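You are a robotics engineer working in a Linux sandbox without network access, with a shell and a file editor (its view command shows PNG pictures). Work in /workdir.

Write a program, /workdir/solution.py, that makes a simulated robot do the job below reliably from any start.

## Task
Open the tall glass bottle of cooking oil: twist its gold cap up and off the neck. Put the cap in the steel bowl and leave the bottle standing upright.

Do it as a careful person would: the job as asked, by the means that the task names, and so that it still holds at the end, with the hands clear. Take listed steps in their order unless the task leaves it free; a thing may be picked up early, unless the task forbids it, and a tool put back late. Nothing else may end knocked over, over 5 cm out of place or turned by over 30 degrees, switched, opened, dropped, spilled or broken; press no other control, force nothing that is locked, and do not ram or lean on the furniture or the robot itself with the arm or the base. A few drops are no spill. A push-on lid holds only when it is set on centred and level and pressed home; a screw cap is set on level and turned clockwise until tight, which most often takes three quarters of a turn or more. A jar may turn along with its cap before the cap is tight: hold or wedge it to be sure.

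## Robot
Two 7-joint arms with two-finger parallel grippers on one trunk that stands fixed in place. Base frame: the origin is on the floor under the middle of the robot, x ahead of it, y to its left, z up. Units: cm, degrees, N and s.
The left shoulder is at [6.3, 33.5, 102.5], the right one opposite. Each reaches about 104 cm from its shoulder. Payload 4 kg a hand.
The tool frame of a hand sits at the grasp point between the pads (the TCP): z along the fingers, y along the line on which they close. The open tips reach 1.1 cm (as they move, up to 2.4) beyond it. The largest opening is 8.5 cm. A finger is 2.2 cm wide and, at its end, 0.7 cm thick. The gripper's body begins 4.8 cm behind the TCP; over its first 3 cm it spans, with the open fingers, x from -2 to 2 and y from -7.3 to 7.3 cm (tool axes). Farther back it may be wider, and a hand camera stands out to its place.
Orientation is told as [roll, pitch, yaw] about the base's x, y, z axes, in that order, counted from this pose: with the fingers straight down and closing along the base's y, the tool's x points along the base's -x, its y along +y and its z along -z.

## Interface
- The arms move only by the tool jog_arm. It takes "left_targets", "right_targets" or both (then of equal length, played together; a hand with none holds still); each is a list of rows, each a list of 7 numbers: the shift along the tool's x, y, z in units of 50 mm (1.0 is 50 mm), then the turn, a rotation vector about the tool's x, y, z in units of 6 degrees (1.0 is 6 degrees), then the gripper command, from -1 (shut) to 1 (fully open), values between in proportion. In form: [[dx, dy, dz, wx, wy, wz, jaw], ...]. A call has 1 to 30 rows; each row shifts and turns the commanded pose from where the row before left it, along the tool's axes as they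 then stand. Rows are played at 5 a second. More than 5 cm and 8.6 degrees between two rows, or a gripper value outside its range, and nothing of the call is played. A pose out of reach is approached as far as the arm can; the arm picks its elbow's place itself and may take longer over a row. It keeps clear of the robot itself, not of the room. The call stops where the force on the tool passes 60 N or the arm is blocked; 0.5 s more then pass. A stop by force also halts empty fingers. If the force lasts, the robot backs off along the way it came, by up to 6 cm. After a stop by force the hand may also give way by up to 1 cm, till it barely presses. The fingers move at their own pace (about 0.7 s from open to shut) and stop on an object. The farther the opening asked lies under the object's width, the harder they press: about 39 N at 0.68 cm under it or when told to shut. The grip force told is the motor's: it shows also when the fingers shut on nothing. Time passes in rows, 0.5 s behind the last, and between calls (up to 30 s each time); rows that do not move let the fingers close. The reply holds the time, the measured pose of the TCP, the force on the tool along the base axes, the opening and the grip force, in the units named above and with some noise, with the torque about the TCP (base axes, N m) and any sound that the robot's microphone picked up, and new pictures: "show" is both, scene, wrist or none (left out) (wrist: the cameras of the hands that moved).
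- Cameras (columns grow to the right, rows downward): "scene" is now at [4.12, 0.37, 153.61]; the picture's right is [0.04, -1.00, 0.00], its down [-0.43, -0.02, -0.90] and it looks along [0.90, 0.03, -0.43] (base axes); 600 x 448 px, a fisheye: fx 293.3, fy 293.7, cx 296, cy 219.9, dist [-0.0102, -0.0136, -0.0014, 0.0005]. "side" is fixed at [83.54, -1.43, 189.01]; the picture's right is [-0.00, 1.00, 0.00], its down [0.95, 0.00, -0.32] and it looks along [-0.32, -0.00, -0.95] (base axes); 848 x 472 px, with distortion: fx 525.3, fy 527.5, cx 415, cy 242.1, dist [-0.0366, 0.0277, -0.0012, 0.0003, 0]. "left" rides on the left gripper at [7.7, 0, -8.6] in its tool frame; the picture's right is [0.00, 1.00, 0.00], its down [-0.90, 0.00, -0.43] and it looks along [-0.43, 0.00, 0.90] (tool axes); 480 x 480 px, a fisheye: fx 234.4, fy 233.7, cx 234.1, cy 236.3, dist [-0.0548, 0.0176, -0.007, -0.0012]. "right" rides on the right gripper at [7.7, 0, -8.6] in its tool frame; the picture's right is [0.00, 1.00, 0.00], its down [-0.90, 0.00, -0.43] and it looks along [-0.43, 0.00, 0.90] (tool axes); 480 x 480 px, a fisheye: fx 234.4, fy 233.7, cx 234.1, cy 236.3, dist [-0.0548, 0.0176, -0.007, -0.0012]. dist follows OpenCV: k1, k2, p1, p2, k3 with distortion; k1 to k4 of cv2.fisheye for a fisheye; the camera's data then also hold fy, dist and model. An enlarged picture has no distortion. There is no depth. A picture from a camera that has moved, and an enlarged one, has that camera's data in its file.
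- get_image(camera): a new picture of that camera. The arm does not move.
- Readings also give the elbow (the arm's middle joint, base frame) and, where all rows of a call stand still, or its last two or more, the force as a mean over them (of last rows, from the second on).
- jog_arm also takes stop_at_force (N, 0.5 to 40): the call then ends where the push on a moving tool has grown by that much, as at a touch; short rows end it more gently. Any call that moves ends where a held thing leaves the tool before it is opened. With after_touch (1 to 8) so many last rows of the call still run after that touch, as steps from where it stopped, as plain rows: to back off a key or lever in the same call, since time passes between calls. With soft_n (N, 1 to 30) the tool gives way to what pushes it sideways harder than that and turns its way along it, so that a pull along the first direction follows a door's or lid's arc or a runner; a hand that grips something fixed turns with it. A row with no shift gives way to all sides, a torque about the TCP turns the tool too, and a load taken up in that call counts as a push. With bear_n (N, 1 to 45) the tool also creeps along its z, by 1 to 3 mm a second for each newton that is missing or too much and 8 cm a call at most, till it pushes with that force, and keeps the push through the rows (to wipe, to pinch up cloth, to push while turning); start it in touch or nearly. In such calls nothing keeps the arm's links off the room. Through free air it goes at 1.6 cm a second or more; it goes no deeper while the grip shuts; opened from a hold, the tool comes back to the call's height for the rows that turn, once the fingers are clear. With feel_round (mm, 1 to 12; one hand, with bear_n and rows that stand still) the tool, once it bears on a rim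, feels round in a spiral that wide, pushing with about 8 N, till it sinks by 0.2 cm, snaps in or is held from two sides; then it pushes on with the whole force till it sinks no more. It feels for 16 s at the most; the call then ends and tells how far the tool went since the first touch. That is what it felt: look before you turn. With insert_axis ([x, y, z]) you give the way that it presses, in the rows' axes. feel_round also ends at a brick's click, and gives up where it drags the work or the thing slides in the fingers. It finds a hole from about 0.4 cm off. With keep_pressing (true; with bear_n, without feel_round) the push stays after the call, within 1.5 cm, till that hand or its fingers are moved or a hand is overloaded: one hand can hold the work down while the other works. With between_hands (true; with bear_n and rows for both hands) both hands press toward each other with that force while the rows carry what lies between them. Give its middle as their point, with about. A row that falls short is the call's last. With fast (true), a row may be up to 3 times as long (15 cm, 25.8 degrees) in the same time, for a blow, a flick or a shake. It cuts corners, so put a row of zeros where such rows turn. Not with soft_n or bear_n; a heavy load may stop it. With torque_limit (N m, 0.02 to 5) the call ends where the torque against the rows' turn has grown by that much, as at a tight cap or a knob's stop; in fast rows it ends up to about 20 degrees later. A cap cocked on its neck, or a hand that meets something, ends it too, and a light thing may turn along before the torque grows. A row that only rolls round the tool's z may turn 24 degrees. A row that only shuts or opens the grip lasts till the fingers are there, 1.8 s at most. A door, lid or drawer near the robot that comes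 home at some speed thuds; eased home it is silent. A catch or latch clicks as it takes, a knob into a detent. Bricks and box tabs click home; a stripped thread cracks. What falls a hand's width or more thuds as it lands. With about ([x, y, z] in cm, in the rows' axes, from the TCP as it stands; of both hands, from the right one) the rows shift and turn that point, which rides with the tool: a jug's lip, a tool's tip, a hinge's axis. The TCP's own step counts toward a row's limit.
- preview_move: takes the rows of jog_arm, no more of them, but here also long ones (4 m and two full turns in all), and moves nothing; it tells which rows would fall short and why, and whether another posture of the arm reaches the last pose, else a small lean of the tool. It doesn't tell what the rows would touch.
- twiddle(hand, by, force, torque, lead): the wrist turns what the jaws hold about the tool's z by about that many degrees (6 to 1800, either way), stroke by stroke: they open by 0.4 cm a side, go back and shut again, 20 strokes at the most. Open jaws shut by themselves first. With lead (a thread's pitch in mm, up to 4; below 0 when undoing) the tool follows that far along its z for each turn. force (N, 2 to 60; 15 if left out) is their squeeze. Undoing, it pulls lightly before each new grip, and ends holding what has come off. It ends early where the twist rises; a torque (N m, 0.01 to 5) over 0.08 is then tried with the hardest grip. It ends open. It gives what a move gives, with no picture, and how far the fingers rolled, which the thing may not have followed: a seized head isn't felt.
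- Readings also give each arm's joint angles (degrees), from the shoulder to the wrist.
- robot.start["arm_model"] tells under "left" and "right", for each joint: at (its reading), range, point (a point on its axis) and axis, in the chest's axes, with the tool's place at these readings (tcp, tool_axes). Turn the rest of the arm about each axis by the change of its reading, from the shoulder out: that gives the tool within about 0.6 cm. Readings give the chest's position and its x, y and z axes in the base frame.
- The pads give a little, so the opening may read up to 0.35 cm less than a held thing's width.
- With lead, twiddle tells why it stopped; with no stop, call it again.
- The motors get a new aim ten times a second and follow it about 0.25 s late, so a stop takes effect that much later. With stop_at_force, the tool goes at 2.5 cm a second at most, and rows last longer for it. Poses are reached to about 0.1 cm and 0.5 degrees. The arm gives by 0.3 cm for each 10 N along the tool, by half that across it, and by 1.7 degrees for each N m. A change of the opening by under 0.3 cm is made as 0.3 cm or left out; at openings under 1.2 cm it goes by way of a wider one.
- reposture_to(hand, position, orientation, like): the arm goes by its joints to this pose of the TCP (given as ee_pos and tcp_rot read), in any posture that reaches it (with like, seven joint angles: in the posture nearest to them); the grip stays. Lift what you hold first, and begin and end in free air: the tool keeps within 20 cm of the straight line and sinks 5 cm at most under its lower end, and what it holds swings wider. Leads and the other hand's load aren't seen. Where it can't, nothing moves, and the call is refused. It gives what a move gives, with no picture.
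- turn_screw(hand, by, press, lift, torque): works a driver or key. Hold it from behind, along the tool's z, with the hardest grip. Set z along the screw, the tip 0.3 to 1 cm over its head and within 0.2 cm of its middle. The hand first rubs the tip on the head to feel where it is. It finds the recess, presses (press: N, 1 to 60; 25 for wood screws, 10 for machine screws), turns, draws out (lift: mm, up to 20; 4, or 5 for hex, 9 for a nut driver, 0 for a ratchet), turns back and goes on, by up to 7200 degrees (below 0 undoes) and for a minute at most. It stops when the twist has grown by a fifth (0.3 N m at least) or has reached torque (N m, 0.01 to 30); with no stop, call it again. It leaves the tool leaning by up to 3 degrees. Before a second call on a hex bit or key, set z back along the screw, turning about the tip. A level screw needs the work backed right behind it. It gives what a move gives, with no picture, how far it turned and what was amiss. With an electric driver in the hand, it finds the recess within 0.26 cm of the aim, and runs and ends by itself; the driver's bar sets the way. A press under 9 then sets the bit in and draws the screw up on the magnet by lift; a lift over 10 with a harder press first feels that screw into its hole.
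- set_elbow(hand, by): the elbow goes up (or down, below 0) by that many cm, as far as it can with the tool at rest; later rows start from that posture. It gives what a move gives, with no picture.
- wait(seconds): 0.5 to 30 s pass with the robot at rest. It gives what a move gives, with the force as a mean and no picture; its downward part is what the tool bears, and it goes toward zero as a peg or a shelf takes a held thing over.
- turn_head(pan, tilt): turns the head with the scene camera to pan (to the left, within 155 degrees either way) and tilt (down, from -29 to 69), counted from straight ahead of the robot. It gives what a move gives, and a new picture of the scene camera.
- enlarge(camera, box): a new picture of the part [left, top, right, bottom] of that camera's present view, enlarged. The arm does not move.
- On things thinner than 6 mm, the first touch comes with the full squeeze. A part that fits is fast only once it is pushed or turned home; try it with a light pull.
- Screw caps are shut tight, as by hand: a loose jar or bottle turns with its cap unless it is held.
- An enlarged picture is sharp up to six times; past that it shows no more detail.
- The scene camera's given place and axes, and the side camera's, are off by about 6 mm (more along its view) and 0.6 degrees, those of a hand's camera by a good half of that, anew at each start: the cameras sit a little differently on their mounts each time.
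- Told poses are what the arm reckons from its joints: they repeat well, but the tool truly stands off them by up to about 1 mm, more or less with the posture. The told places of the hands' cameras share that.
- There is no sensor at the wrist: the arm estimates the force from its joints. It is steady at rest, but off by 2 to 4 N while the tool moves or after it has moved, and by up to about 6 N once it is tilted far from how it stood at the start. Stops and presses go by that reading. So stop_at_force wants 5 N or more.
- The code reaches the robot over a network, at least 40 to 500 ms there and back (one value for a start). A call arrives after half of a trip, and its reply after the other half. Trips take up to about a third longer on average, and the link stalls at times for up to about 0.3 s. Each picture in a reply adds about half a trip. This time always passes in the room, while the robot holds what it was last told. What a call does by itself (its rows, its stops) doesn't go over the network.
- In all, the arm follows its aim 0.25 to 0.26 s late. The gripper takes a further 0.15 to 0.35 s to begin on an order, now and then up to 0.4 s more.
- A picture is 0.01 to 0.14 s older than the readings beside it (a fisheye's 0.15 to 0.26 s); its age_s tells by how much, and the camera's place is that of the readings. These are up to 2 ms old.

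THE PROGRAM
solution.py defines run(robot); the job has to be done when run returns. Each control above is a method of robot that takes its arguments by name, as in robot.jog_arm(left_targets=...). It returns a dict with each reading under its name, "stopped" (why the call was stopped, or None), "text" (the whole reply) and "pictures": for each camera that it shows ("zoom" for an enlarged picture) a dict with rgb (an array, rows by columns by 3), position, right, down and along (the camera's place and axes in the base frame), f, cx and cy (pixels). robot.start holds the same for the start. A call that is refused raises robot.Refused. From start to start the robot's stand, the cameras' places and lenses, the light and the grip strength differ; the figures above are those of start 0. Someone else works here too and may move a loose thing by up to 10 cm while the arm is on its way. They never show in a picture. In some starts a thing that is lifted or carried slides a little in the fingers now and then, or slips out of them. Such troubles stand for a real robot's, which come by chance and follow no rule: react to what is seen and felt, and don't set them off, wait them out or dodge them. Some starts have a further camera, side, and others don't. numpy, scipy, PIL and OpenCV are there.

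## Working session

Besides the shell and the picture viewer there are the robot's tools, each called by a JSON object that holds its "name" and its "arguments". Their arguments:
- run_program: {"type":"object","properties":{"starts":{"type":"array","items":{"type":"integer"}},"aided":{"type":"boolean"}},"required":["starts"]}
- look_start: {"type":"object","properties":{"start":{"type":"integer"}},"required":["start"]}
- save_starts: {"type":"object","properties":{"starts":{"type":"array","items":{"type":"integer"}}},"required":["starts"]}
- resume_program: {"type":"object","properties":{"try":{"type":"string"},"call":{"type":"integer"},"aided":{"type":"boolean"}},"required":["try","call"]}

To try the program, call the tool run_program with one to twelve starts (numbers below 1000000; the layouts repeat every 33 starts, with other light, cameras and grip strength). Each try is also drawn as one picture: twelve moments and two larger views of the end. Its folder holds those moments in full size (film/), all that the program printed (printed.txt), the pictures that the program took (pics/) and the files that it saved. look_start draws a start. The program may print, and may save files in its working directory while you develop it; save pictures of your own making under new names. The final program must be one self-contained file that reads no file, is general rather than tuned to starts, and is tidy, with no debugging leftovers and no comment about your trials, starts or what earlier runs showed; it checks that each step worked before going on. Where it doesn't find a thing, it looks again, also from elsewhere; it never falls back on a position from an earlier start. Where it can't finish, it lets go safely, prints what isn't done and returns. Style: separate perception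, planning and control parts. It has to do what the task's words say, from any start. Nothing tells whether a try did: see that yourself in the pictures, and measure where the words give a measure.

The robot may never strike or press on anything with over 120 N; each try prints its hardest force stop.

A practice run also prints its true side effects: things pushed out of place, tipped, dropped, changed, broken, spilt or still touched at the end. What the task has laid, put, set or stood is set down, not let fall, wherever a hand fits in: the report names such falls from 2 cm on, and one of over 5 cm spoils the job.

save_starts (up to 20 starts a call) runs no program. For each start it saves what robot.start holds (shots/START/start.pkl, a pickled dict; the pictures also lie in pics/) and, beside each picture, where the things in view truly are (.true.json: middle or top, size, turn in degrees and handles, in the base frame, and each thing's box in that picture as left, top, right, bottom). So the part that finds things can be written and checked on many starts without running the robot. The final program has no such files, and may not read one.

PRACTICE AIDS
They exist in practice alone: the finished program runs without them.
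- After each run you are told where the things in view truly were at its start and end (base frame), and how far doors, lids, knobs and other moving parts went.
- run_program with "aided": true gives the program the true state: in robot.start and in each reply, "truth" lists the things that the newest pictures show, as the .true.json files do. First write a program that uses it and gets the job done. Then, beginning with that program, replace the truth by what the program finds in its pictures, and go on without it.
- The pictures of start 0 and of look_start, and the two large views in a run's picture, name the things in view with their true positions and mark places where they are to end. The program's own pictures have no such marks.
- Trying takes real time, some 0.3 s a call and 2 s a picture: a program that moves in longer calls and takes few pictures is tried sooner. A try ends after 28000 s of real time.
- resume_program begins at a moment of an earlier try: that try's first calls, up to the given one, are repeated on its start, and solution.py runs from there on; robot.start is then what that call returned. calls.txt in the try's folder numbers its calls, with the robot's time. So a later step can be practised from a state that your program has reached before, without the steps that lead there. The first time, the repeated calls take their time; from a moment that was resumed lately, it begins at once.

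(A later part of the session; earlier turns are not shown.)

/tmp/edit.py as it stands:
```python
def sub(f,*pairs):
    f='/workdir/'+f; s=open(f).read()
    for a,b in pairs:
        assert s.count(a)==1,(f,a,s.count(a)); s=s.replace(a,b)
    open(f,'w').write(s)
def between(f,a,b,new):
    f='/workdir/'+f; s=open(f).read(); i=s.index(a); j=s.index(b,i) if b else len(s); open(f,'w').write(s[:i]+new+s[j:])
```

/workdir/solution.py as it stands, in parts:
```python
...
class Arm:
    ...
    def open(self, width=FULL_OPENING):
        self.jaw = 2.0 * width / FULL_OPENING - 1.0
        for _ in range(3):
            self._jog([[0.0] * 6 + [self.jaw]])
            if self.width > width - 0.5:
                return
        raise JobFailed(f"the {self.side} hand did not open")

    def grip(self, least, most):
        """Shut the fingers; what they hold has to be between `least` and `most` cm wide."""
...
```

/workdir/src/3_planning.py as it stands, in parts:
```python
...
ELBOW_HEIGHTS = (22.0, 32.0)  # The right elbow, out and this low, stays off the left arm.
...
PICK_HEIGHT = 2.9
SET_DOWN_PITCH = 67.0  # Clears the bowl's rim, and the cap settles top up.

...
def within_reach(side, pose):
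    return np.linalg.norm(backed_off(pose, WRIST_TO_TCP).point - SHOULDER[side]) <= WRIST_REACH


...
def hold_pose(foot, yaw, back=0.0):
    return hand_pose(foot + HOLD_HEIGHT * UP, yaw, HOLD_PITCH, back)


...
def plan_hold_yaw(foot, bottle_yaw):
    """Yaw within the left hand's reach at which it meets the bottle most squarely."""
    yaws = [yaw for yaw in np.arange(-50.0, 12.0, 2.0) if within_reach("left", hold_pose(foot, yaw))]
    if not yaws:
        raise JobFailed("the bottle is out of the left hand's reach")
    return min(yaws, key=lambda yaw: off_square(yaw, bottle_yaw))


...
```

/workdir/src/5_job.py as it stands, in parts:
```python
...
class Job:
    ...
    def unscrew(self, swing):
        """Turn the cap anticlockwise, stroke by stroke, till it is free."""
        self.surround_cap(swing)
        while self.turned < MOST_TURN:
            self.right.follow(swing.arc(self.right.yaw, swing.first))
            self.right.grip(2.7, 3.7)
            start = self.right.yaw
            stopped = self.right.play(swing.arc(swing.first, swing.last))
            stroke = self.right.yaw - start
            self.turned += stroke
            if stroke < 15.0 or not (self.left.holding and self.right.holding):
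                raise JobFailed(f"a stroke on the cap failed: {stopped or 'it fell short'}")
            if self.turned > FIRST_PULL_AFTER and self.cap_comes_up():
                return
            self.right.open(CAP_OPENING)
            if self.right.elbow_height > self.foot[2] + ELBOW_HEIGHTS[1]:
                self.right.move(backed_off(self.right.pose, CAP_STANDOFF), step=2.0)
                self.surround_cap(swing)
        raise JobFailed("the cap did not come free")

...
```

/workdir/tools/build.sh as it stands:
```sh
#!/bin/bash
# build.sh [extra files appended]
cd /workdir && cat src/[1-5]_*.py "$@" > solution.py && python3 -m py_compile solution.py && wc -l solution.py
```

```bash
cd /workdir && awk '/plan_swing/{f=1} f' runs/018_start142/log.txt | grep -v '   pic\|spot_capped' | cut -c1-175 | head -80; for s in 140 141 143 144 145; do grep 'unscrew\|surround' runs/018_start$s/log.txt | grep -v 'w3\.\|pic' | sed -E 's/.*(surround|unscrew)[a-z_]* +(...) .* y(-?[0-9]+) .* e\[[^,]*, (-?[0-9]+), ([0-9]+)\].*/\2:y\3:\4,\5/' | tr '\n' ' '; echo; done
```

```text
    plan_swing -> Swing(cap=array([86.14, 0.48, 113.10]), pitch=25.0, first=np.float64(1.054910375783333), last=np.float64(61.05491037578334))
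  40.4 survey_cap       jog r p[59.76 -10.55 127.81] y20 p42 F[0.3, 0.9, -2.3] w5.52 e[10, -32, 144] q[17, 6, -8, 76, 6, 50, -6] 
  43.8 survey_cap       jog r p[75.23 0.20 118.49] y1 p25 F[-1.1, -1.4, -2.8] w5.52 e[22, -17, 138] q[47, 32, 15, 71, 53, 32, -71] 
    measure_cap -> [85.66 0.15 113.28]
  48.8 survey_cap       jog r p[80.84 -9.00 118.21] y61 p25 F[0.1, -0.9, -2.0] w5.52 e[41, -48, 121] q[-21, 65, -91, 45, 34, 54, 40] 
    measure_cap -> [86.10 -0.05 113.23]
    cancel_camera_error -> [86.04 0.39 113.26]
  53.7 surround_cap     set r p[80.83 -8.95 118.17] y61 p25 F[0.2, -1.1, -1.9] w5.52 e[48, -38, 107] q[-5, 84, -162, 46, 111, 85, 28] 
  54.7 surround_cap     jog r p[81.59 -7.77 117.67] y61 p25 F[-0.4, 0.2, -1.2] w5.52 e[48, -38, 108] q[-5, 83, -158, 44, 109, 82, 28] 
  56.1 surround_cap     jog r p[83.96 -3.07 115.31] y61 p25 F[-1.0, -1.3, -0.7] w5.52 e[47, -37, 109] q[-3, 82, -146, 37, 99, 72, 31] 
  57.1 surround_cap     jog r p[84.09 -3.31 115.25] y62 p25 F[-0.7, -2.1, -0.5] w5.52 e[47, -37, 109] q[-3, 82, -146, 36, 99, 72, 32] 
  59.1 surround_cap     jog r p[85.76 -0.04 113.57] y61 p25 F[-0.9, -1.0, -0.6] w5.52 e[48, -34, 109] q[1, 81, -144, 30, 99, 69, 35] 
  62.1 unscrew          jog r p[85.50 0.21 113.55] y1 p25 F[-0.9, -0.3, -2.8] w5.52 e[46, -26, 112] q[12, 78, -114, 53, 151, 82, -55] 
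  64.3 unscrew          jog r p[85.49 0.32 113.55] y1 p25 F[-1.2, 0.6, -2.3] w3.2 e[46, -26, 112] q[12, 78, -114, 53, 151, 82, -55] 
  67.2 unscrew          jog r p[85.73 -0.18 113.64] y61 p25 F[-0.2, -0.6, 0.2] w3.2 e[47, -35, 111] q[-1, 80, -134, 30, 88, 66, 35] 
  68.6 unscrew          jog r p[85.77 -0.20 113.49] y61 p25 F[-0.5, -1.5, -3.3] w5.47 e[47, -35, 110] q[-1, 80, -134, 30, 88, 65, 35] 
  71.7 unscrew          jog r p[85.43 0.40 113.64] y1 p25 F[-0.1, -1.1, -2.2] w5.47 e[46, -27, 115] q[11, 74, -104, 53, 142, 78, -60] 
  73.6 unscrew          jog r p[85.44 0.35 113.63] y1 p25 F[0.2, -0.6, -1.7] w3.2 e[46, -27, 115] q[11, 74, -104, 53, 142, 78, -60] 
  76.6 unscrew          jog r p[85.70 -0.08 113.73] y61 p25 F[0.1, -2.7, 0.2] w3.2 e[47, -36, 112] q[-2, 78, -128, 30, 82, 64, 36] 
  78.0 unscrew          jog r p[85.69 -0.11 113.58] y61 p25 F[-0.9, -1.4, -3.2] w5.47 e[47, -36, 112] q[-2, 78, -127, 30, 82, 64, 36] 
  81.2 unscrew          jog r p[85.57 0.32 113.72] y1 p25 F[-0.2, -1.2, -2.3] w5.47 e[43, -28, 122] q[10, 62, -76, 53, 119, 66, -70] 
  83.3 unscrew          jog r p[85.55 0.34 113.67] y1 p25 F[-0.1, -2.0, -1.6] w3.2 e[43, -28, 122] q[10, 62, -76, 53, 119, 66, -70] 
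  86.5 unscrew          jog r p[85.67 -0.06 113.73] y61 p25 F[0.4, -2.7, 1.1] w3.2 e[46, -37, 114] q[-4, 76, -113, 29, 65, 59, 38] 
  87.9 unscrew          jog r p[85.77 -0.14 113.62] y61 p25 F[0.5, -0.9, -1.5] w5.47 e[46, -37, 114] q[-4, 76, -113, 29, 65, 59, 38] 
  91.2 unscrew          jog r p[85.46 0.34 113.58] y1 p25 F[-0.1, -0.4, -2.4] w5.47 e[34, -21, 131] q[25, 47, -19, 54, 75, 41, -73] 
  92.8 unscrew          jog r p[85.46 0.38 113.60] y1 p25 F[-0.1, -1.8, -2.0] w3.2 e[34, -21, 131] q[25, 47, -19, 53, 75, 41, -73] 
  96.1 unscrew          jog r p[85.72 -0.10 113.69] y61 p25 F[0.1, -2.0, -0.5] w3.2 e[45, -38, 116] q[-5, 71, -94, 29, 44, 55, 42] 
  97.5 unscrew          jog r p[85.73 -0.16 113.57] y61 p25 F[-0.7, -1.1, -2.9] w5.47 e[45, -38, 116] q[-5, 72, -94, 29, 44, 55, 42] 
 100.6 unscrew          jog r p[85.43 0.49 113.60] y1 p25 F[0.4, -0.4, -2.2] w5.47 e[30, -14, 132] q[39, 46, 15, 55, 43, 29, -62] 
 102.5 unscrew          jog r p[85.50 0.41 113.62] y1 p25 F[-0.3, -1.5, -2.9] w3.2 e[30, -14, 132] q[39, 46, 15, 55, 43, 29, -62] 
 105.4 unscrew          jog r p[85.71 -0.13 113.65] y61 p25 F[-0.1, -1.5, -0.6] w3.2 e[45, -38, 118] q[-5, 69, -84, 29, 32, 53, 46] 
    TRUTH lid [85.9, 0.3, 114.3] 120.0 2
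 107.1 cap_comes_up     jog r p[85.71 -0.06 114.37] y61 p25 F[0.0, -1.9, -2.4] w3.2 e[45, -37, 118] q[-4, 69, -84, 28, 32, 54, 46] 
    TRUTH lid [86.0, 0.3, 117.1] 120.0 2
 109.1 open_bottle      jog r p[85.80 -0.07 117.17] y61 p25 F[-0.5, -1.3, -3.2] w3.2 e[45, -35, 119] q[-1, 67, -83, 20, 32, 59, 47] 
    TRUTH lid [73.0, -13.8, 117.4] 115.0 6
 111.9 open_bottle      jog r p[72.96 -13.89 117.30] y61 p25 F[0.9, -1.2, -1.6] w3.2 e[34, -56, 124] q[-37, 61, -91, 69, 27, 44, 39] 
 113.5 withdraw         jog l p[85.67 0.46 98.33] y0 p3 F[1.2, 1.2, -2.1] w8.49 e[30, 3, 119] q[52, 66, 36, 76, -52, -35, 7] 
 115.5 withdraw         jog l p[76.72 0.52 98.74] y0 p3 F[0.8, 1.7, -2.6] w8.49 e[25, 2, 123] q[60, 60, 36, 93, -50, -44, 2] 
 118.9 withdraw         jog l p[57.21 15.55 116.07] y-25 p15 F[0.7, 2.6, -2.0] w8.49 e[7, 33, 145] q[39, 0, 29, 130, 31, -29, -24] 
    TRUTH lid [73.0, -13.9, 105.2] 71.0 22
 121.7 close_in         jog r p[73.00 -13.86 105.08] y16 p55 F[0.6, 0.2, -1.0] w3.2 e[31, -36, 136] q[-6, 37, -41, 73, 38, 46, -24] 
    find_bowl -> [73.41 -14.35 85.03]
    TRUTH lid [69.8, -15.3, 96.7] 73.0 34
 124.2 close_in         jog r p[69.75 -15.36 96.62] y16 p67 F[0.3, -0.7, -0.7] w3.2 e[34, -36, 134] q[-5, 42, -40, 74, 36, 51, -23] 
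    find_bowl -> [73.15 -14.35 85.03]
    TRUTH lid [73.3, -14.4, 90.3] 73.0 34
 129.2 lower_cap        jog r p[73.29 -14.36 90.22] y16 p67 F[0.0, -1.1, -1.7] w3.2 e[38, -35, 130] q[-2, 50, -37, 71, 40, 47, -25] 
    TRUTH lid [73.2, -14.3, 88.1] 73.0 34
 132.9 lower_cap        jog r p[73.14 -14.35 88.00] y16 p67 F[0.7, -2.6, 0.0] w3.2 e[38, -35, 129] q[-2, 51, -35, 73, 40, 44, -26] stopped in row 14 (right hand): the force on
    find_bowl -> [73.70 -14.20 85.03]
    TRUTH lid [72.4, -14.6, 86.4] 68.0 0
 134.9 set_cap_in_bowl  jog r p[73.15 -14.35 88.00] y16 p67 F[0.7, -2.6, -0.1] w5.04 e[38, -35, 129] q[-2, 51, -35, 73, 40, 44, -26] 
 137.1 set_cap_in_bowl  jog r p[69.74 -15.32 96.64] y16 p67 F[0.8, -1.5, -1.3] w5.04 e[34, -36, 134] q[-5, 42, -39, 74, 35, 51, -23] 
    confirm_loose_cap -> [72.22 -14.94 85.03]
 140.3 withdraw         jog r p[66.47 -16.27 104.89] y16 p67 F[1.8, -1.1, -3.0] w5.04 e[29, -37, 137] q[-9, 34, -44, 72, 31, 60, -20] 
 143.1 withdraw         jog r p[61.14 -10.52 127.98] y20 p42 F[0.4, 0.1, -3.3] w5.04 e[14, -36, 144] q[-16, 13, -52, 72, 23, 53, -17] 
    find_standing_bottle -> [85.14 0.48 85.03]
set:y63:-46,107 jog:y62:-44,107 jog:y62:-41,106 jog:y62:-38,106 jog:y3:-28,111 jog:y62:-40,107 jog:y3:-29,113 jog:y62:-40,108 jog:y2:-30,115 jog:y62:-42,110 jog:y2:-31,121 jog:y62:-43,112 jog:y2:-25,134 jog:y2:-25,134 
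set:y61:-52,110 jog:y58:-49,107 jog:y59:-49,107 jog:y59:-46,106 jog:y59:-43,106 jog:y-1:-32,112 jog:y59:-44,107 jog:y-1:-33,115 jog:y59:-45,108 jog:y-1:-34,120 jog:y59:-46,111 jog:y-1:-32,130 jog:y59:-47,115 jog:y-1:-18,136 
set:y62:-46,107 jog:y62:-45,107 jog:y62:-42,106 jog:y62:-39,106 jog:y2:-29,111 jog:y62:-40,107 jog:y2:-30,113 jog:y61:-42,108 jog:y2:-31,119 jog:y62:-43,111 jog:y2:-30,129 jog:y62:-44,115 jog:y2:-18,136 
set:y59:-51,107 jog:y59:-49,107 jog:y59:-46,106 jog:y58:-44,106 jog:y-1:-33,113 jog:y59:-44,107 jog:y-1:-34,115 jog:y58:-46,108 jog:y-1:-35,120 jog:y59:-47,111 jog:y-2:-34,129 jog:y58:-48,114 jog:y-1:-20,137 
set:y61:-39,107 jog:y61:-39,107 jog:y61:-37,108 jog:y60:-34,109 jog:y1:-26,112 jog:y61:-36,110 jog:y0:-27,114 jog:y61:-36,111 jog:y1:-28,124 jog:y61:-38,114 jog:y1:-19,132 jog:y60:-38,117 jog:y1:-14,132 
```

```bash
cd /workdir && python3 - <<'E'
exec(open('/tmp/edit.py').read())
sub('src/5_job.py',
('''            self.right.grip(2.7, 3.7)
''','''            elbow_rose = self.right.elbow_height > self.foot[2] + ELBOW_HEIGHTS[1]
            self.right.grip(2.7, 3.7)
'''),
('''            if self.right.elbow_height > self.foot[2] + ELBOW_HEIGHTS[1]:
''','''            if elbow_rose:
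'''))
sub('src/3_planning.py',('''    yaws = [yaw for yaw in np.arange(-50.0, 12.0, 2.0) if within_reach("left", hold_pose(foot, yaw))]
''','''    yaws = [yaw for yaw in np.arange(-50.0, 12.0, 2.0)
            if within_reach("left", hold_pose(foot, yaw))]
'''))
E
tools/build.sh; awk 'length>100{print FILENAME": "FNR": "length}' solution.py; python3 -m pyflakes solution.py 2>&1 | head; python3 - <<'E'
import ast,re,collections
s=open('/workdir/solution.py').read(); t=ast.parse(s)
names=[n.name for n in ast.walk(t) if isinstance(n,(ast.FunctionDef,ast.ClassDef))]+[x.id for n in t.body if isinstance(n,ast.Assign) for x in n.targets]+[a.asname or a.name for n in t.body if isinstance(n,(ast.Import,ast.ImportFrom)) for a in n.names]
print('unused:',[n for n in names if len(re.findall(r'\b'+n+r'\b',s))<2])
print('triple blank lines:',len(re.findall(r'\n\n\n\n',s)))
E
sed -n '/^# The job/,$p' solution.py
```

```text
936 solution.py
python3.13: No module named pyflakes
unused: ['run']
triple blank lines: 1
# The job
# ------------------------------------------------------------------------------------------------

HEAD_VIEWS = ((0.0, 35.0), (-30.0, 30.0), (30.0, 30.0), (0.0, 15.0), (0.0, 50.0))
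LOOKOUTS = (("right", [16.0, -10.0, -8.0]), ("left", [8.0, 12.0, 4.0]),
            ("right", [18.0, -22.0, -12.0]), ("right", [6.0, 8.0, -2.0]))
SEARCH_REACH = 32.0
ATTEMPTS = 5
MOST_LOOKS = 14
FIRST_PULL_AFTER = 285.0
MOST_TURN = 1100.0


class Job:
    def __init__(self, robot):
        link = Link(robot)
        self.cameras = Cameras(link)
        self.left, self.right = Arm(link, "left"), Arm(link, "right")
        self.foot = None  # Middle of the bottle's foot, on the table.
        self.bowl = None  # Middle of the bowl's foot.
        self.carrying = False  # The cap is off and in the right hand.
        self.turned = 0.0
        self.opened = self.cap_in_bowl = self.bottle_stands = False

    # Looking for things.

    def sight_capped_bottle(self, camera, view):
        """Foot of the capped bottle as one camera sees it, or None."""
        rough = spot_capped_bottle(view)
        if rough is None:
            return None
        cap = measure_cap(self.cameras.zoom(camera, rough, 3.2, view), rough)
        if cap is None:
            return None
        foot = cap - CAP_ABOVE_FOOT * UP
        return foot if self.foot is None or abs(foot[2] - self.foot[2]) < 4.0 else None

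    def sight_with_any(self, cameras):
        feet = (self.sight_capped_bottle(camera, self.cameras.look(camera)) for camera in cameras)
        return next((foot for foot in feet if foot is not None), None)

    def search_capped_bottle(self):
        """Look all round for the capped bottle, if need be with the hands moved aside."""
        for aside in (0.0, 10.0):
            if aside:
                self.left.move(shifted(self.left.pose, [0.0, aside, 0.0]))
                self.right.move(shifted(self.right.pose, [0.0, -aside, 0.0]))
            for pan, tilt in HEAD_VIEWS:
                foot = self.sight_capped_bottle("scene", self.cameras.turn_head(pan, tilt))
                if foot is not None:
                    return foot
            self.cameras.turn_head(*HEAD_VIEWS[0])
            foot = self.sight_with_any(("left", "right"))
            if foot is not None:
                return foot
        raise JobFailed("the capped bottle was not found")

    def search(self, finder, name):
        """Look for a thing on the table with all cameras, and from more places till it is found."""
        views = [self.cameras.look(camera) for camera in ("scene", "left", "right")]
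        lookouts = list(LOOKOUTS)
        while (place := finder(views, self.foot, SEARCH_REACH)) is None:
            if not lookouts:
                raise JobFailed(f"the {name} was not found")
            side, offset = lookouts.pop(0)
            arm, ready = getattr(self, side), ready_pose(side, self.foot)
            arm.move(shifted(ready, offset))
            views.append(self.cameras.look(side))
            arm.move(ready)
        return place

    # Opening the bottle.

    def approach_bottle(self):
        """Bring the left hand up in stages, looking again at each. Returns the yaw to go in at."""
        yaw, stage = plan_hold_yaw(self.foot, 0.0), 0
        for _ in range(MOST_LOOKS):
            self.left.move(hold_pose(self.foot, yaw, HOLD_STANDOFFS[stage]))
            view = self.cameras.look("left")
            foot = self.sight_capped_bottle("left", view)
            if foot is None:
                foot = self.sight_with_any(("right", "scene"))
            if foot is None:
                raise JobFailed("the bottle was lost from sight")
            moved, self.foot = level_distance(foot, self.foot), foot
            if moved > 2.5:
                ahead = (foot - self.left.pose.point) @ heading(yaw)
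                self.left.move(backed_off(self.left.pose, max(HOLD_STANDOFFS[1] - ahead, 0.0)))
                yaw, stage = plan_hold_yaw(foot, yaw), min(stage, 1)
            elif stage < len(HOLD_STANDOFFS) - 1:
                stage += 1
            else:
                bottle_yaw = measure_bottle_yaw(view, foot)
                square = yaw if bottle_yaw is None else plan_hold_yaw(foot, bottle_yaw)
                if abs(square - yaw) <= 10.0:
                    return yaw
                self.left.move(hold_pose(foot, yaw, HOLD_STANDOFFS[1]))
                yaw, stage = square, 1
        raise JobFailed("the bottle did not stay in one place")

    def hold_bottle(self):
        self.left.open()
        yaw = self.approach_bottle()
        self.left.move(hold_pose(self.foot, yaw, HOLD_STANDOFFS[-1] - 1.5))
        self.left.move(hold_pose(self.foot, yaw, 0.4), step=1.5)
        self.left.grip(5.6, 7.0)

    def survey_cap(self):
        """Measure the cap from both ends of the swing. Returns the swing round its true place."""
        swing = plan_swing(self.foot + CAP_ABOVE_FOOT * UP)
        self.right.open(CAP_OPENING)
        self.right.move(swing.pose(swing.first, CAP_STANDOFF))
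        sightings = []
        for share in (0.0, 1.0, 0.7, 0.3):
            yaw = swing.first + share * (swing.last - swing.first)
            self.right.follow(swing.arc(self.right.yaw, yaw, CAP_STANDOFF))
            seen = measure_cap(self.cameras.zoom("right", swing.cap, 4.5), swing.cap)
            if seen is not None:
                sightings.append((seen, self.right.pose))
            if len(sightings) == 2:
                break
        if not sightings:
            raise JobFailed("the cap was not seen on the bottle")
        cap = cancel_camera_error(sightings)
        cap[2] = (cap[2] + swing.cap[2]) / 2
        self.foot[2] = self.bowl[2] = cap[2] - CAP_ABOVE_FOOT
        self.right.follow(swing.arc(self.right.yaw, swing.last, CAP_STANDOFF))
        return swing._replace(cap=cap)

    def surround_cap(self, swing):
        """Put the elbow out while the hand is well clear, then the open fingers round the cap."""
        self.right.lower_elbow(self.foot[2] + ELBOW_HEIGHTS[0])
        self.right.move(swing.pose(swing.last, CAP_STANDOFF - 2.0))
        self.right.move(swing.pose(swing.last, 4.0))
        self.right.move(swing.pose(swing.last), step=1.0)

    def cap_comes_up(self):
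        """Pull lightly: a free cap rises with the right hand, a fast one lifts the left one too."""
        def hands_apart():
            return self.right.pose.point[2] - self.left.pose.point[2]

        start, before = self.right.pose, hands_apart()
        rise = [start, *poses_between(start, shifted(start, 0.8 * UP), 4)]
        stopped = self.right.play(rise)
        if stopped:
            raise JobFailed(f"the pull on the cap was stopped: {stopped}")
        if hands_apart() - before > 0.45:
            return True
        self.right.play(rise[::-1])
        return False

    def unscrew(self, swing):
        """Turn the cap anticlockwise, stroke by stroke, till it is free."""
        self.surround_cap(swing)
        while self.turned < MOST_TURN:
            self.right.follow(swing.arc(self.right.yaw, swing.first))
            elbow_rose = self.right.elbow_height > self.foot[2] + ELBOW_HEIGHTS[1]
            self.right.grip(2.7, 3.7)
            start = self.right.yaw
            stopped = self.right.play(swing.arc(swing.first, swing.last))
            stroke = self.right.yaw - start
            self.turned += stroke
            if stroke < 15.0 or not (self.left.holding and self.right.holding):
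                raise JobFailed(f"a stroke on the cap failed: {stopped or 'it fell short'}")
            if self.turned > FIRST_PULL_AFTER and self.cap_comes_up():
                return
            self.right.open(CAP_OPENING)
            if elbow_rose:
                self.right.move(backed_off(self.right.pose, CAP_STANDOFF), step=2.0)
                self.surround_cap(swing)
        raise JobFailed("the cap did not come free")

    def open_bottle(self):
        self.hold_bottle()
        self.unscrew(self.survey_cap())
        self.opened = self.carrying = True
        self.right.move(shifted(self.right.pose, 2.7 * UP), step=0.5)
        self.right.move(plan_retreat(self.right.pose, self.foot, self.bowl), step=2.0)
        self.withdraw(self.left)
        if not self.carrying:
            raise JobFailed("the cap slipped from the hand")

    # Bringing the cap to the bowl.

    def close_in(self, spot, sight):
        """Come down over a spot that `sight` finds anew at each stage. Returns the lowest pose."""
        stage = 0
        for _ in range(MOST_LOOKS):
            poses = plan_descent(self.right.pose, spot, self.foot, self.bowl)
            self.right.move(poses[stage], step=2.0)
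            seen = sight(spot)
            moved, spot = level_distance(seen, spot), seen
            if moved < 2.0 and stage == len(poses) - 2:
                return Pose(spot + PICK_HEIGHT * UP, poses[-1].axes)
            if moved < 2.0:
                stage += 1
        raise JobFailed("the hand's goal did not stay in one place")

    def sight_bowl(self, near):
        for camera in ("right", "scene"):
            bowl = find_bowl([self.cameras.look(camera)], near, 15.0)
            if bowl is not None:
                self.bowl = bowl
                return bowl
        raise JobFailed("the bowl was lost from sight")

    def sight_loose_cap(self, near):
        spot = confirm_loose_cap(self.cameras.zoom("right", near, 9.0), near, self.foot)
        if spot is None:
            raise JobFailed("the cap was not seen where it should lie")
        return spot

    def lower_cap(self, lowest):
        """Lower the held cap till it bears on something. True if that is at the table's level."""
        touched = (self.right.head_for(shifted(lowest, 2.2 * UP), step=1.0, stop_at_force=9.0)
                   or self.right.head_for(shifted(lowest, -2.2 * UP), step=0.2, stop_at_force=5.0))
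        if not self.right.holding:
            raise JobFailed("the cap slipped from the hand")
        return bool(touched) and self.right.pose.point[2] < lowest.point[2] + 1.8

    def set_cap_in_bowl(self):
        lowest = self.close_in(self.bowl, self.sight_bowl)
        hover = self.right.pose
        landed = self.lower_cap(lowest)
        if not landed or level_distance(self.sight_bowl(self.bowl), self.right.pose.point) > 4.0:
            raise JobFailed("the cap did not reach the bottom of the bowl")
        self.right.open(CAP_OPENING - 0.5)
        self.carrying = False
        self.right.move(hover, step=1.5)
        self.sight_loose_cap(self.bowl)
        self.cap_in_bowl = True

    def pick_up_cap(self, spot):
        self.right.open(CAP_OPENING)
        lowest = self.close_in(spot, self.sight_loose_cap)
        hover = self.right.pose
        self.right.head_for(lowest, step=1.0, stop_at_force=7.0)
        self.right.grip(1.6, 3.6)
        self.right.move(backed_off(self.right.pose, 1.5), step=0.5)
        self.right.grip(1.6, 3.6)
        self.carrying = True
        self.right.move(hover, step=1.5)

    def fetch_cap(self):
        """Get the cap into the right hand from wherever it is, unless it lies in the bowl."""
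        foot = self.sight_with_any(("left", "right", "scene"))
        if foot is None and not self.opened:
            foot = self.search_capped_bottle()
        if foot is not None:
            self.foot, self.opened = foot, False
            self.open_bottle()
            return
        self.foot = self.search(find_standing_bottle, "upright bottle")
        spot = self.search(partial(find_loose_cap, foot=self.foot), "cap")
        self.cap_in_bowl = level_distance(spot, self.bowl) < BOWL_RADIUS - 3.0
        if not self.cap_in_bowl:
            self.pick_up_cap(spot)

    # Getting clear.

    def withdraw(self, arm):
        """Draw a hand straight back and take it to where it waits; only a carried cap is kept."""
        self.carrying = self.carrying and self.right.holding
        keeps_cap = self.carrying and arm is self.right
        if arm.shut and not keeps_cap:
            arm.open(FULL_OPENING if arm.width > 4.5 else CAP_OPENING)
        ready = ready_pose(arm.side, self.foot)
        if np.linalg.norm(arm.pose.point - ready.point) > 3.0:
            arm.head_for(backed_off(arm.pose, 9.0), step=1.5)
            arm.move(ready)

    def set_cap_aside(self):
        """Set a cap that is still in the hand down where the bowl was last seen."""
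        self.lower_cap(self.close_in(self.bowl, lambda spot: spot))
        self.carrying = False

    def clear_hands(self):
        for arm in (self.right, self.left):
            try_step(self.withdraw, arm)

    # The whole.

    def attempt(self):
        self.bowl = self.search(find_bowl, "bowl")
        if not self.carrying:
            self.fetch_cap()
        if self.carrying:
            self.set_cap_in_bowl()

    def work(self):
        self.foot = self.search_capped_bottle()
        for arm in (self.left, self.right):
            arm.reposture(ready_pose(arm.side, self.foot), READY[arm.side][-1])
        for _ in range(ATTEMPTS):
            try_step(self.attempt)
            self.clear_hands()
            if self.cap_in_bowl:
                break
        if self.carrying:
            try_step(self.set_cap_aside)
            self.clear_hands()
        self.search(find_standing_bottle, "upright bottle")
        self.bottle_stands = True


def try_step(step, *arguments):
    """Do a step; if it fails, say why."""
    try:
        step(*arguments)
    except JobFailed as reason:
        print(f"Setback: {reason}.")


def run(robot):
    job = Job(robot)
    try_step(job.work)
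    goals = {"opening the bottle": job.opened,
             "putting the cap in the bowl": job.cap_in_bowl,
             "seeing that the bottle stands upright": job.bottle_stands}
    missed = [goal for goal, reached in goals.items() if not reached]
    print(f"Not done: {'; '.join(missed)}." if missed
          else "Done: the cap lies in the bowl and the open bottle stands upright.")
```

```bash
cd /workdir && python3 - <<'E'
exec(open('/tmp/edit.py').read())
sub('src/3_planning.py',("# Clears the bowl's rim, and the cap settles top up.","# Steep enough for the hand to clear the bowl's rim."))
sub('src/5_job.py',("Pull lightly: a free cap rises with the right hand, a fast one lifts the left one too.","Pull lightly: a free cap rises alone, one still on its thread takes the bottle along."))
import glob
for f in sorted(glob.glob('/workdir/src/[1-5]_*.py')):
    s=open(f).read().strip('\n')+'\n'
    open(f,'w').write(s if '5_job' in f else s+'\n\n')
E
tools/build.sh; awk 'length>100{print FNR": "length}' solution.py; grep -c 'open(.[a-z./]' solution.py; grep -n 'truth\|pickle\|_log\|json' solution.py; python3 -c "
import re;s=open('solution.py').read();print(len(re.findall(r'\n\n\n\n',s)))"; md5sum solution.py
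```

```text
934 solution.py
1
0
d505c271317df4464b2bb8aa66809455  solution.py
```

{"name": "run_program", "arguments": {"starts": [200,201,202,203,204,205,206,207,208,209,210,211]}}

```text
start 200: the program ran to its end; ended at 137 s after 79 calls; force stops 0; side effects: none; picture: runs/019_start200/film.png
truly, at the start (base frame, cm): canola oil bottle middle [81.0, 0.0, 99.4], turned 180.0 degrees
truly, at the end (base frame, cm): canola oil bottle middle [81.0, -0.1, 99.4], turned 180.0 degrees; washing machine program dial middle [55.6, 3.5, 77.6], turned to -0.0 degrees (shut 0.0, open 315.0); washing machine soap drawer middle [64.7, 21.5, 77.0], slid to 0.0 (shut 0.0, open 20.0); steel bowl middle [68.0, -14.0, 88.2], turned 180.0 degrees; lid middle [67.4, -14.2, 86.4], turned 68.0 degrees
truly, parts that move: washing machine program dial turns from 0 (shut) to 315 (open) degrees: -0 at the start, -0 to -0 on the way, -0 at the end; washing machine soap drawer slides from 0 (shut) to 200 (open) mm: 0 at the start, 0 to 0 on the way, 0 at the end; washing machine stop cock turns from 0 (shut) to 90 (open) degrees: 90 at the start, 90 to 90 on the way, 90 at the end
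Done: the cap lies in the bowl and the open bottle stands upright.

start 201: the program ran to its end; ended at 143 s after 79 calls; force stops 0; side effects: none; picture: runs/019_start201/film.png
truly, at the start (base frame, cm): canola oil bottle middle [81.0, -5.0, 99.4], turned 180.0 degrees
truly, at the end (base frame, cm): canola oil bottle middle [81.0, -4.9, 99.4], turned -180.0 degrees; washing machine program dial middle [55.6, -1.5, 77.6], turned to -0.0 degrees (shut 0.0, open 315.0); washing machine soap drawer middle [64.7, 16.5, 77.0], slid to 0.0 (shut 0.0, open 20.0); steel bowl middle [68.0, -19.0, 88.2], turned 180.0 degrees; lid middle [66.6, -19.0, 86.4], turned 74.0 degrees
truly, parts that move: washing machine program dial turns from 0 (shut) to 315 (open) degrees: -0 at the start, -0 to -0 on the way, -0 at the end; washing machine soap drawer slides from 0 (shut) to 200 (open) mm: 0 at the start, 0 to 0 on the way, 0 at the end; washing machine stop cock turns from 0 (shut) to 90 (open) degrees: 90 at the start, 90 to 90 on the way, 90 at the end
Done: the cap lies in the bowl and the open bottle stands upright.

start 202: the program ran to its end; ended at 158 s after 81 calls; force stops 0; side effects: none; picture: runs/019_start202/film.png
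truly, at the start (base frame, cm): canola oil bottle middle [86.0, 0.0, 99.4], turned 180.0 degrees
truly, at the end (base frame, cm): canola oil bottle middle [86.0, 0.1, 99.4], turned -180.0 degrees; washing machine program dial middle [60.6, 3.5, 77.6], turned to -0.0 degrees (shut 0.0, open 315.0); washing machine soap drawer middle [69.7, 21.5, 77.0], slid to 0.0 (shut 0.0, open 20.0); steel bowl middle [73.0, -14.0, 88.2], turned 180.0 degrees; lid middle [72.9, -14.2, 86.4], turned 70.0 degrees
truly, parts that move: washing machine program dial turns from 0 (shut) to 315 (open) degrees: -0 at the start, -0 to -0 on the way, -0 at the end; washing machine soap drawer slides from 0 (shut) to 200 (open) mm: 0 at the start, 0 to 0 on the way, 0 at the end; washing machine stop cock turns from 0 (shut) to 90 (open) degrees: 90 at the start, 90 to 90 on the way, 90 at the end
Done: the cap lies in the bowl and the open bottle stands upright.

start 203: the program ran to its end; ended at 117 s after 74 calls; force stops 0; side effects: none; picture: runs/019_start203/film.png
truly, at the start (base frame, cm): canola oil bottle middle [81.0, 0.0, 99.4], turned 180.0 degrees
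truly, at the end (base frame, cm): canola oil bottle middle [81.0, 0.1, 99.4], turned -180.0 degrees; washing machine program dial middle [55.6, 3.5, 77.6], turned to -0.0 degrees (shut 0.0, open 315.0); washing machine soap drawer middle [64.7, 21.5, 77.0], slid to 0.0 (shut 0.0, open 20.0); steel bowl middle [68.0, -14.0, 88.2], turned 180.0 degrees; lid middle [67.0, -14.1, 86.4], turned 75.0 degrees
truly, parts that move: washing machine program dial turns from 0 (shut) to 315 (open) degrees: -0 at the start, -0 to -0 on the way, -0 at the end; washing machine soap drawer slides from 0 (shut) to 200 (open) mm: 0 at the start, 0 to 0 on the way, 0 at the end; washing machine stop cock turns from 0 (shut) to 90 (open) degrees: 90 at the start, 90 to 90 on the way, 90 at the end
Done: the cap lies in the bowl and the open bottle stands upright.

start 204: the program ran to its end; ended at 139 s after 80 calls; force stops 0; side effects: none; picture: runs/019_start204/film.png
truly, at the start (base frame, cm): canola oil bottle middle [81.0, -5.0, 99.4], turned 180.0 degrees
truly, at the end (base frame, cm): canola oil bottle middle [81.0, -4.9, 99.4], turned -180.0 degrees; washing machine program dial middle [55.6, -1.5, 77.6], turned to -0.0 degrees (shut 0.0, open 315.0); washing machine soap drawer middle [64.7, 16.5, 77.0], slid to 0.0 (shut 0.0, open 20.0); steel bowl middle [68.0, -19.0, 88.2], turned 180.0 degrees; lid middle [67.0, -19.6, 86.4], turned 76.0 degrees
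truly, parts that move: washing machine program dial turns from 0 (shut) to 315 (open) degrees: -0 at the start, -0 to -0 on the way, -0 at the end; washing machine soap drawer slides from 0 (shut) to 200 (open) mm: 0 at the start, 0 to 0 on the way, 0 at the end; washing machine stop cock turns from 0 (shut) to 90 (open) degrees: 90 at the start, 90 to 90 on the way, 90 at the end
Done: the cap lies in the bowl and the open bottle stands upright.

start 205: the program ran to its end; ended at 138 s after 80 calls; force stops 0; side effects: none; picture: runs/019_start205/film.png
truly, at the start (base frame, cm): canola oil bottle middle [86.0, 0.0, 99.4], turned 180.0 degrees
truly, at the end (base frame, cm): canola oil bottle middle [86.1, 0.3, 99.4], turned -179.0 degrees; washing machine program dial middle [60.6, 3.5, 77.6], turned to -0.0 degrees (shut 0.0, open 315.0); washing machine soap drawer middle [69.7, 21.5, 77.0], slid to 0.0 (shut 0.0, open 20.0); steel bowl middle [73.0, -14.0, 88.2], turned 180.0 degrees; lid middle [72.4, -14.3, 86.4], turned 76.0 degrees
truly, parts that move: washing machine program dial turns from 0 (shut) to 315 (open) degrees: -0 at the start, -0 to -0 on the way, -0 at the end; washing machine soap drawer slides from 0 (shut) to 200 (open) mm: 0 at the start, 0 to 0 on the way, 0 at the end; washing machine stop cock turns from 0 (shut) to 90 (open) degrees: 90 at the start, 90 to 90 on the way, 90 at the end
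Done: the cap lies in the bowl and the open bottle stands upright.

start 206: the program ran to its end; ended at 125 s after 79 calls; force stops 0; side effects: none; picture: runs/019_start206/film.png
truly, at the start (base frame, cm): canola oil bottle middle [81.0, 0.0, 99.4], turned 180.0 degrees
truly, at the end (base frame, cm): canola oil bottle middle [81.1, 0.1, 99.4], turned -179.0 degrees; washing machine program dial middle [55.6, 3.5, 77.6], turned to -0.0 degrees (shut 0.0, open 315.0); washing machine soap drawer middle [64.7, 21.5, 77.0], slid to 0.0 (shut 0.0, open 20.0); steel bowl middle [68.0, -14.0, 88.2], turned 180.0 degrees; lid middle [70.3, -13.5, 86.4], turned 130.0 degrees
truly, parts that move: washing machine program dial turns from 0 (shut) to 315 (open) degrees: -0 at the start, -0 to -0 on the way, -0 at the end; washing machine soap drawer slides from 0 (shut) to 200 (open) mm: 0 at the start, 0 to 0 on the way, 0 at the end; washing machine stop cock turns from 0 (shut) to 90 (open) degrees: 90 at the start, 90 to 90 on the way, 90 at the end
Done: the cap lies in the bowl and the open bottle stands upright.

start 207: the program ran to its end; ended at 125 s after 79 calls; force stops 0; side effects: none; picture: runs/019_start207/film.png
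truly, at the start (base frame, cm): canola oil bottle middle [81.0, -5.0, 99.4], turned 180.0 degrees
truly, at the end (base frame, cm): canola oil bottle middle [81.0, -5.4, 99.4], turned 179.0 degrees; washing machine program dial middle [55.6, -1.5, 77.6], turned to -0.0 degrees (shut 0.0, open 315.0); washing machine soap drawer middle [64.7, 16.5, 77.0], slid to 0.0 (shut 0.0, open 20.0); steel bowl middle [68.0, -19.0, 88.2], turned 180.0 degrees; lid middle [67.8, -18.4, 86.4], turned 75.0 degrees
truly, parts that move: washing machine program dial turns from 0 (shut) to 315 (open) degrees: -0 at the start, -0 to -0 on the way, -0 at the end; washing machine soap drawer slides from 0 (shut) to 200 (open) mm: 0 at the start, 0 to 0 on the way, 0 at the end; washing machine stop cock turns from 0 (shut) to 90 (open) degrees: 90 at the start, 90 to 90 on the way, 90 at the end
Done: the cap lies in the bowl and the open bottle stands upright.

start 208: the program ran to its end; ended at 133 s after 79 calls; force stops 0; side effects: none; picture: runs/019_start208/film.png
truly, at the start (base frame, cm): canola oil bottle middle [86.0, 0.0, 99.4], turned 180.0 degrees
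truly, at the end (base frame, cm): canola oil bottle middle [86.1, -0.3, 99.4], turned 178.0 degrees; washing machine program dial middle [60.6, 3.5, 77.6], turned to -0.0 degrees (shut 0.0, open 315.0); washing machine soap drawer middle [69.7, 21.5, 77.0], slid to 0.0 (shut 0.0, open 20.0); steel bowl middle [73.0, -14.0, 88.2], turned 180.0 degrees; lid middle [72.5, -14.8, 86.4], turned 65.0 degrees
truly, parts that move: washing machine program dial turns from 0 (shut) to 315 (open) degrees: -0 at the start, -0 to -0 on the way, -0 at the end; washing machine soap drawer slides from 0 (shut) to 200 (open) mm: 0 at the start, 0 to 0 on the way, 0 at the end; washing machine stop cock turns from 0 (shut) to 90 (open) degrees: 90 at the start, 90 to 90 on the way, 90 at the end
Done: the cap lies in the bowl and the open bottle stands upright.

start 209: the program ran to its end; ended at 132 s after 74 calls; force stops 0; side effects: none; picture: runs/019_start209/film.png
truly, at the start (base frame, cm): canola oil bottle middle [81.0, 0.0, 99.4], turned 180.0 degrees
truly, at the end (base frame, cm): canola oil bottle middle [81.0, 0.2, 99.4], turned -180.0 degrees; washing machine program dial middle [55.6, 3.5, 77.6], turned to -0.0 degrees (shut 0.0, open 315.0); washing machine soap drawer middle [64.7, 21.5, 77.0], slid to 0.0 (shut 0.0, open 20.0); steel bowl middle [68.0, -14.0, 88.2], turned 180.0 degrees; lid middle [67.3, -14.4, 86.4], turned 75.0 degrees
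truly, parts that move: washing machine program dial turns from 0 (shut) to 315 (open) degrees: -0 at the start, -0 to -0 on the way, -0 at the end; washing machine soap drawer slides from 0 (shut) to 200 (open) mm: 0 at the start, 0 to 0 on the way, 0 at the end; washing machine stop cock turns from 0 (shut) to 90 (open) degrees: 90 at the start, 90 to 90 on the way, 90 at the end
Done: the cap lies in the bowl and the open bottle stands upright.

start 210: the program ran to its end; ended at 148 s after 79 calls; force stops 0; side effects: none; picture: runs/019_start210/film.png
truly, at the start (base frame, cm): canola oil bottle middle [81.0, -5.0, 99.4], turned 180.0 degrees
truly, at the end (base frame, cm): canola oil bottle middle [81.1, -4.8, 99.4], turned -179.0 degrees; washing machine program dial middle [55.6, -1.5, 77.6], turned to -0.0 degrees (shut 0.0, open 315.0); washing machine soap drawer middle [64.7, 16.5, 77.0], slid to 0.0 (shut 0.0, open 20.0); steel bowl middle [68.0, -19.0, 88.2], turned 180.0 degrees; lid middle [67.1, -19.4, 86.4], turned 75.0 degrees
truly, parts that move: washing machine program dial turns from 0 (shut) to 315 (open) degrees: -0 at the start, -0 to -0 on the way, -0 at the end; washing machine soap drawer slides from 0 (shut) to 200 (open) mm: 0 at the start, 0 to 0 on the way, 0 at the end; washing machine stop cock turns from 0 (shut) to 90 (open) degrees: 90 at the start, 90 to 90 on the way, 90 at the end
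Done: the cap lies in the bowl and the open bottle stands upright.

start 211: the program ran to its end; ended at 131 s after 79 calls; force stops 0; side effects: none; picture: runs/019_start211/film.png
truly, at the start (base frame, cm): canola oil bottle middle [86.0, 0.0, 99.4], turned 180.0 degrees
truly, at the end (base frame, cm): canola oil bottle middle [86.1, -0.2, 99.4], turned 179.0 degrees; washing machine program dial middle [60.6, 3.5, 77.6], turned to -0.0 degrees (shut 0.0, open 315.0); washing machine soap drawer middle [69.7, 21.5, 77.0], slid to 0.0 (shut 0.0, open 20.0); steel bowl middle [73.0, -14.0, 88.2], turned 180.0 degrees; lid middle [72.4, -15.1, 86.4], turned 71.0 degrees
truly, parts that move: washing machine program dial turns from 0 (shut) to 315 (open) degrees: -0 at the start, -0 to -0 on the way, -0 at the end; washing machine soap drawer slides from 0 (shut) to 200 (open) mm: 0 at the start, 0 to 0 on the way, 0 at the end; washing machine stop cock turns from 0 (shut) to 90 (open) degrees: 90 at the start, 90 to 90 on the way, 90 at the end
Done: the cap lies in the bowl and the open bottle stands upright.
```

View /workdir/runs/019_start202/film.png

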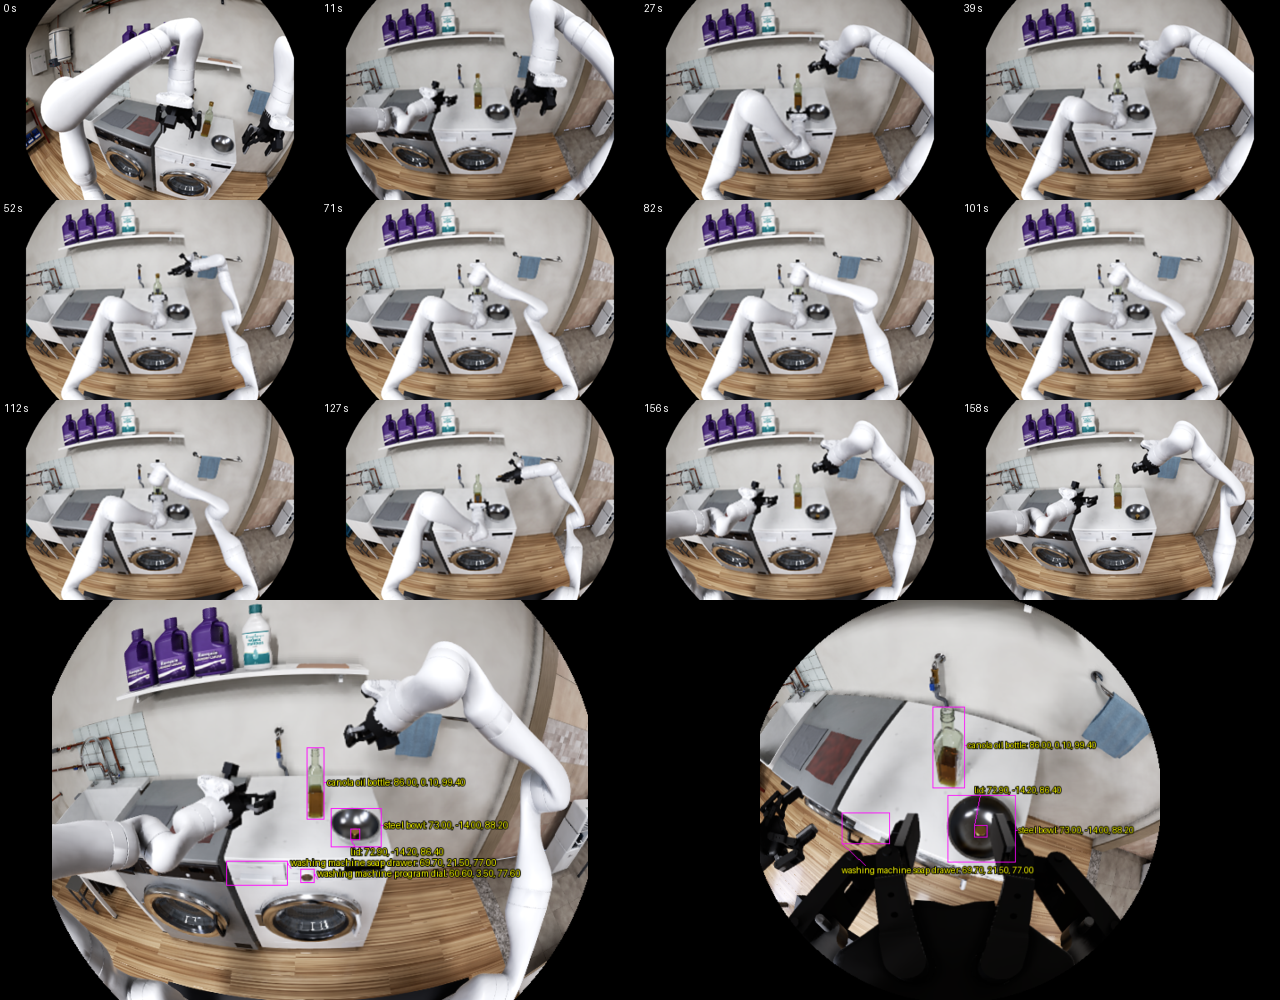

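```bash
cd /workdir && grep -n 'open(.[a-z./]' solution.py
```

```text
592:    def open(self, width=FULL_OPENING):
```

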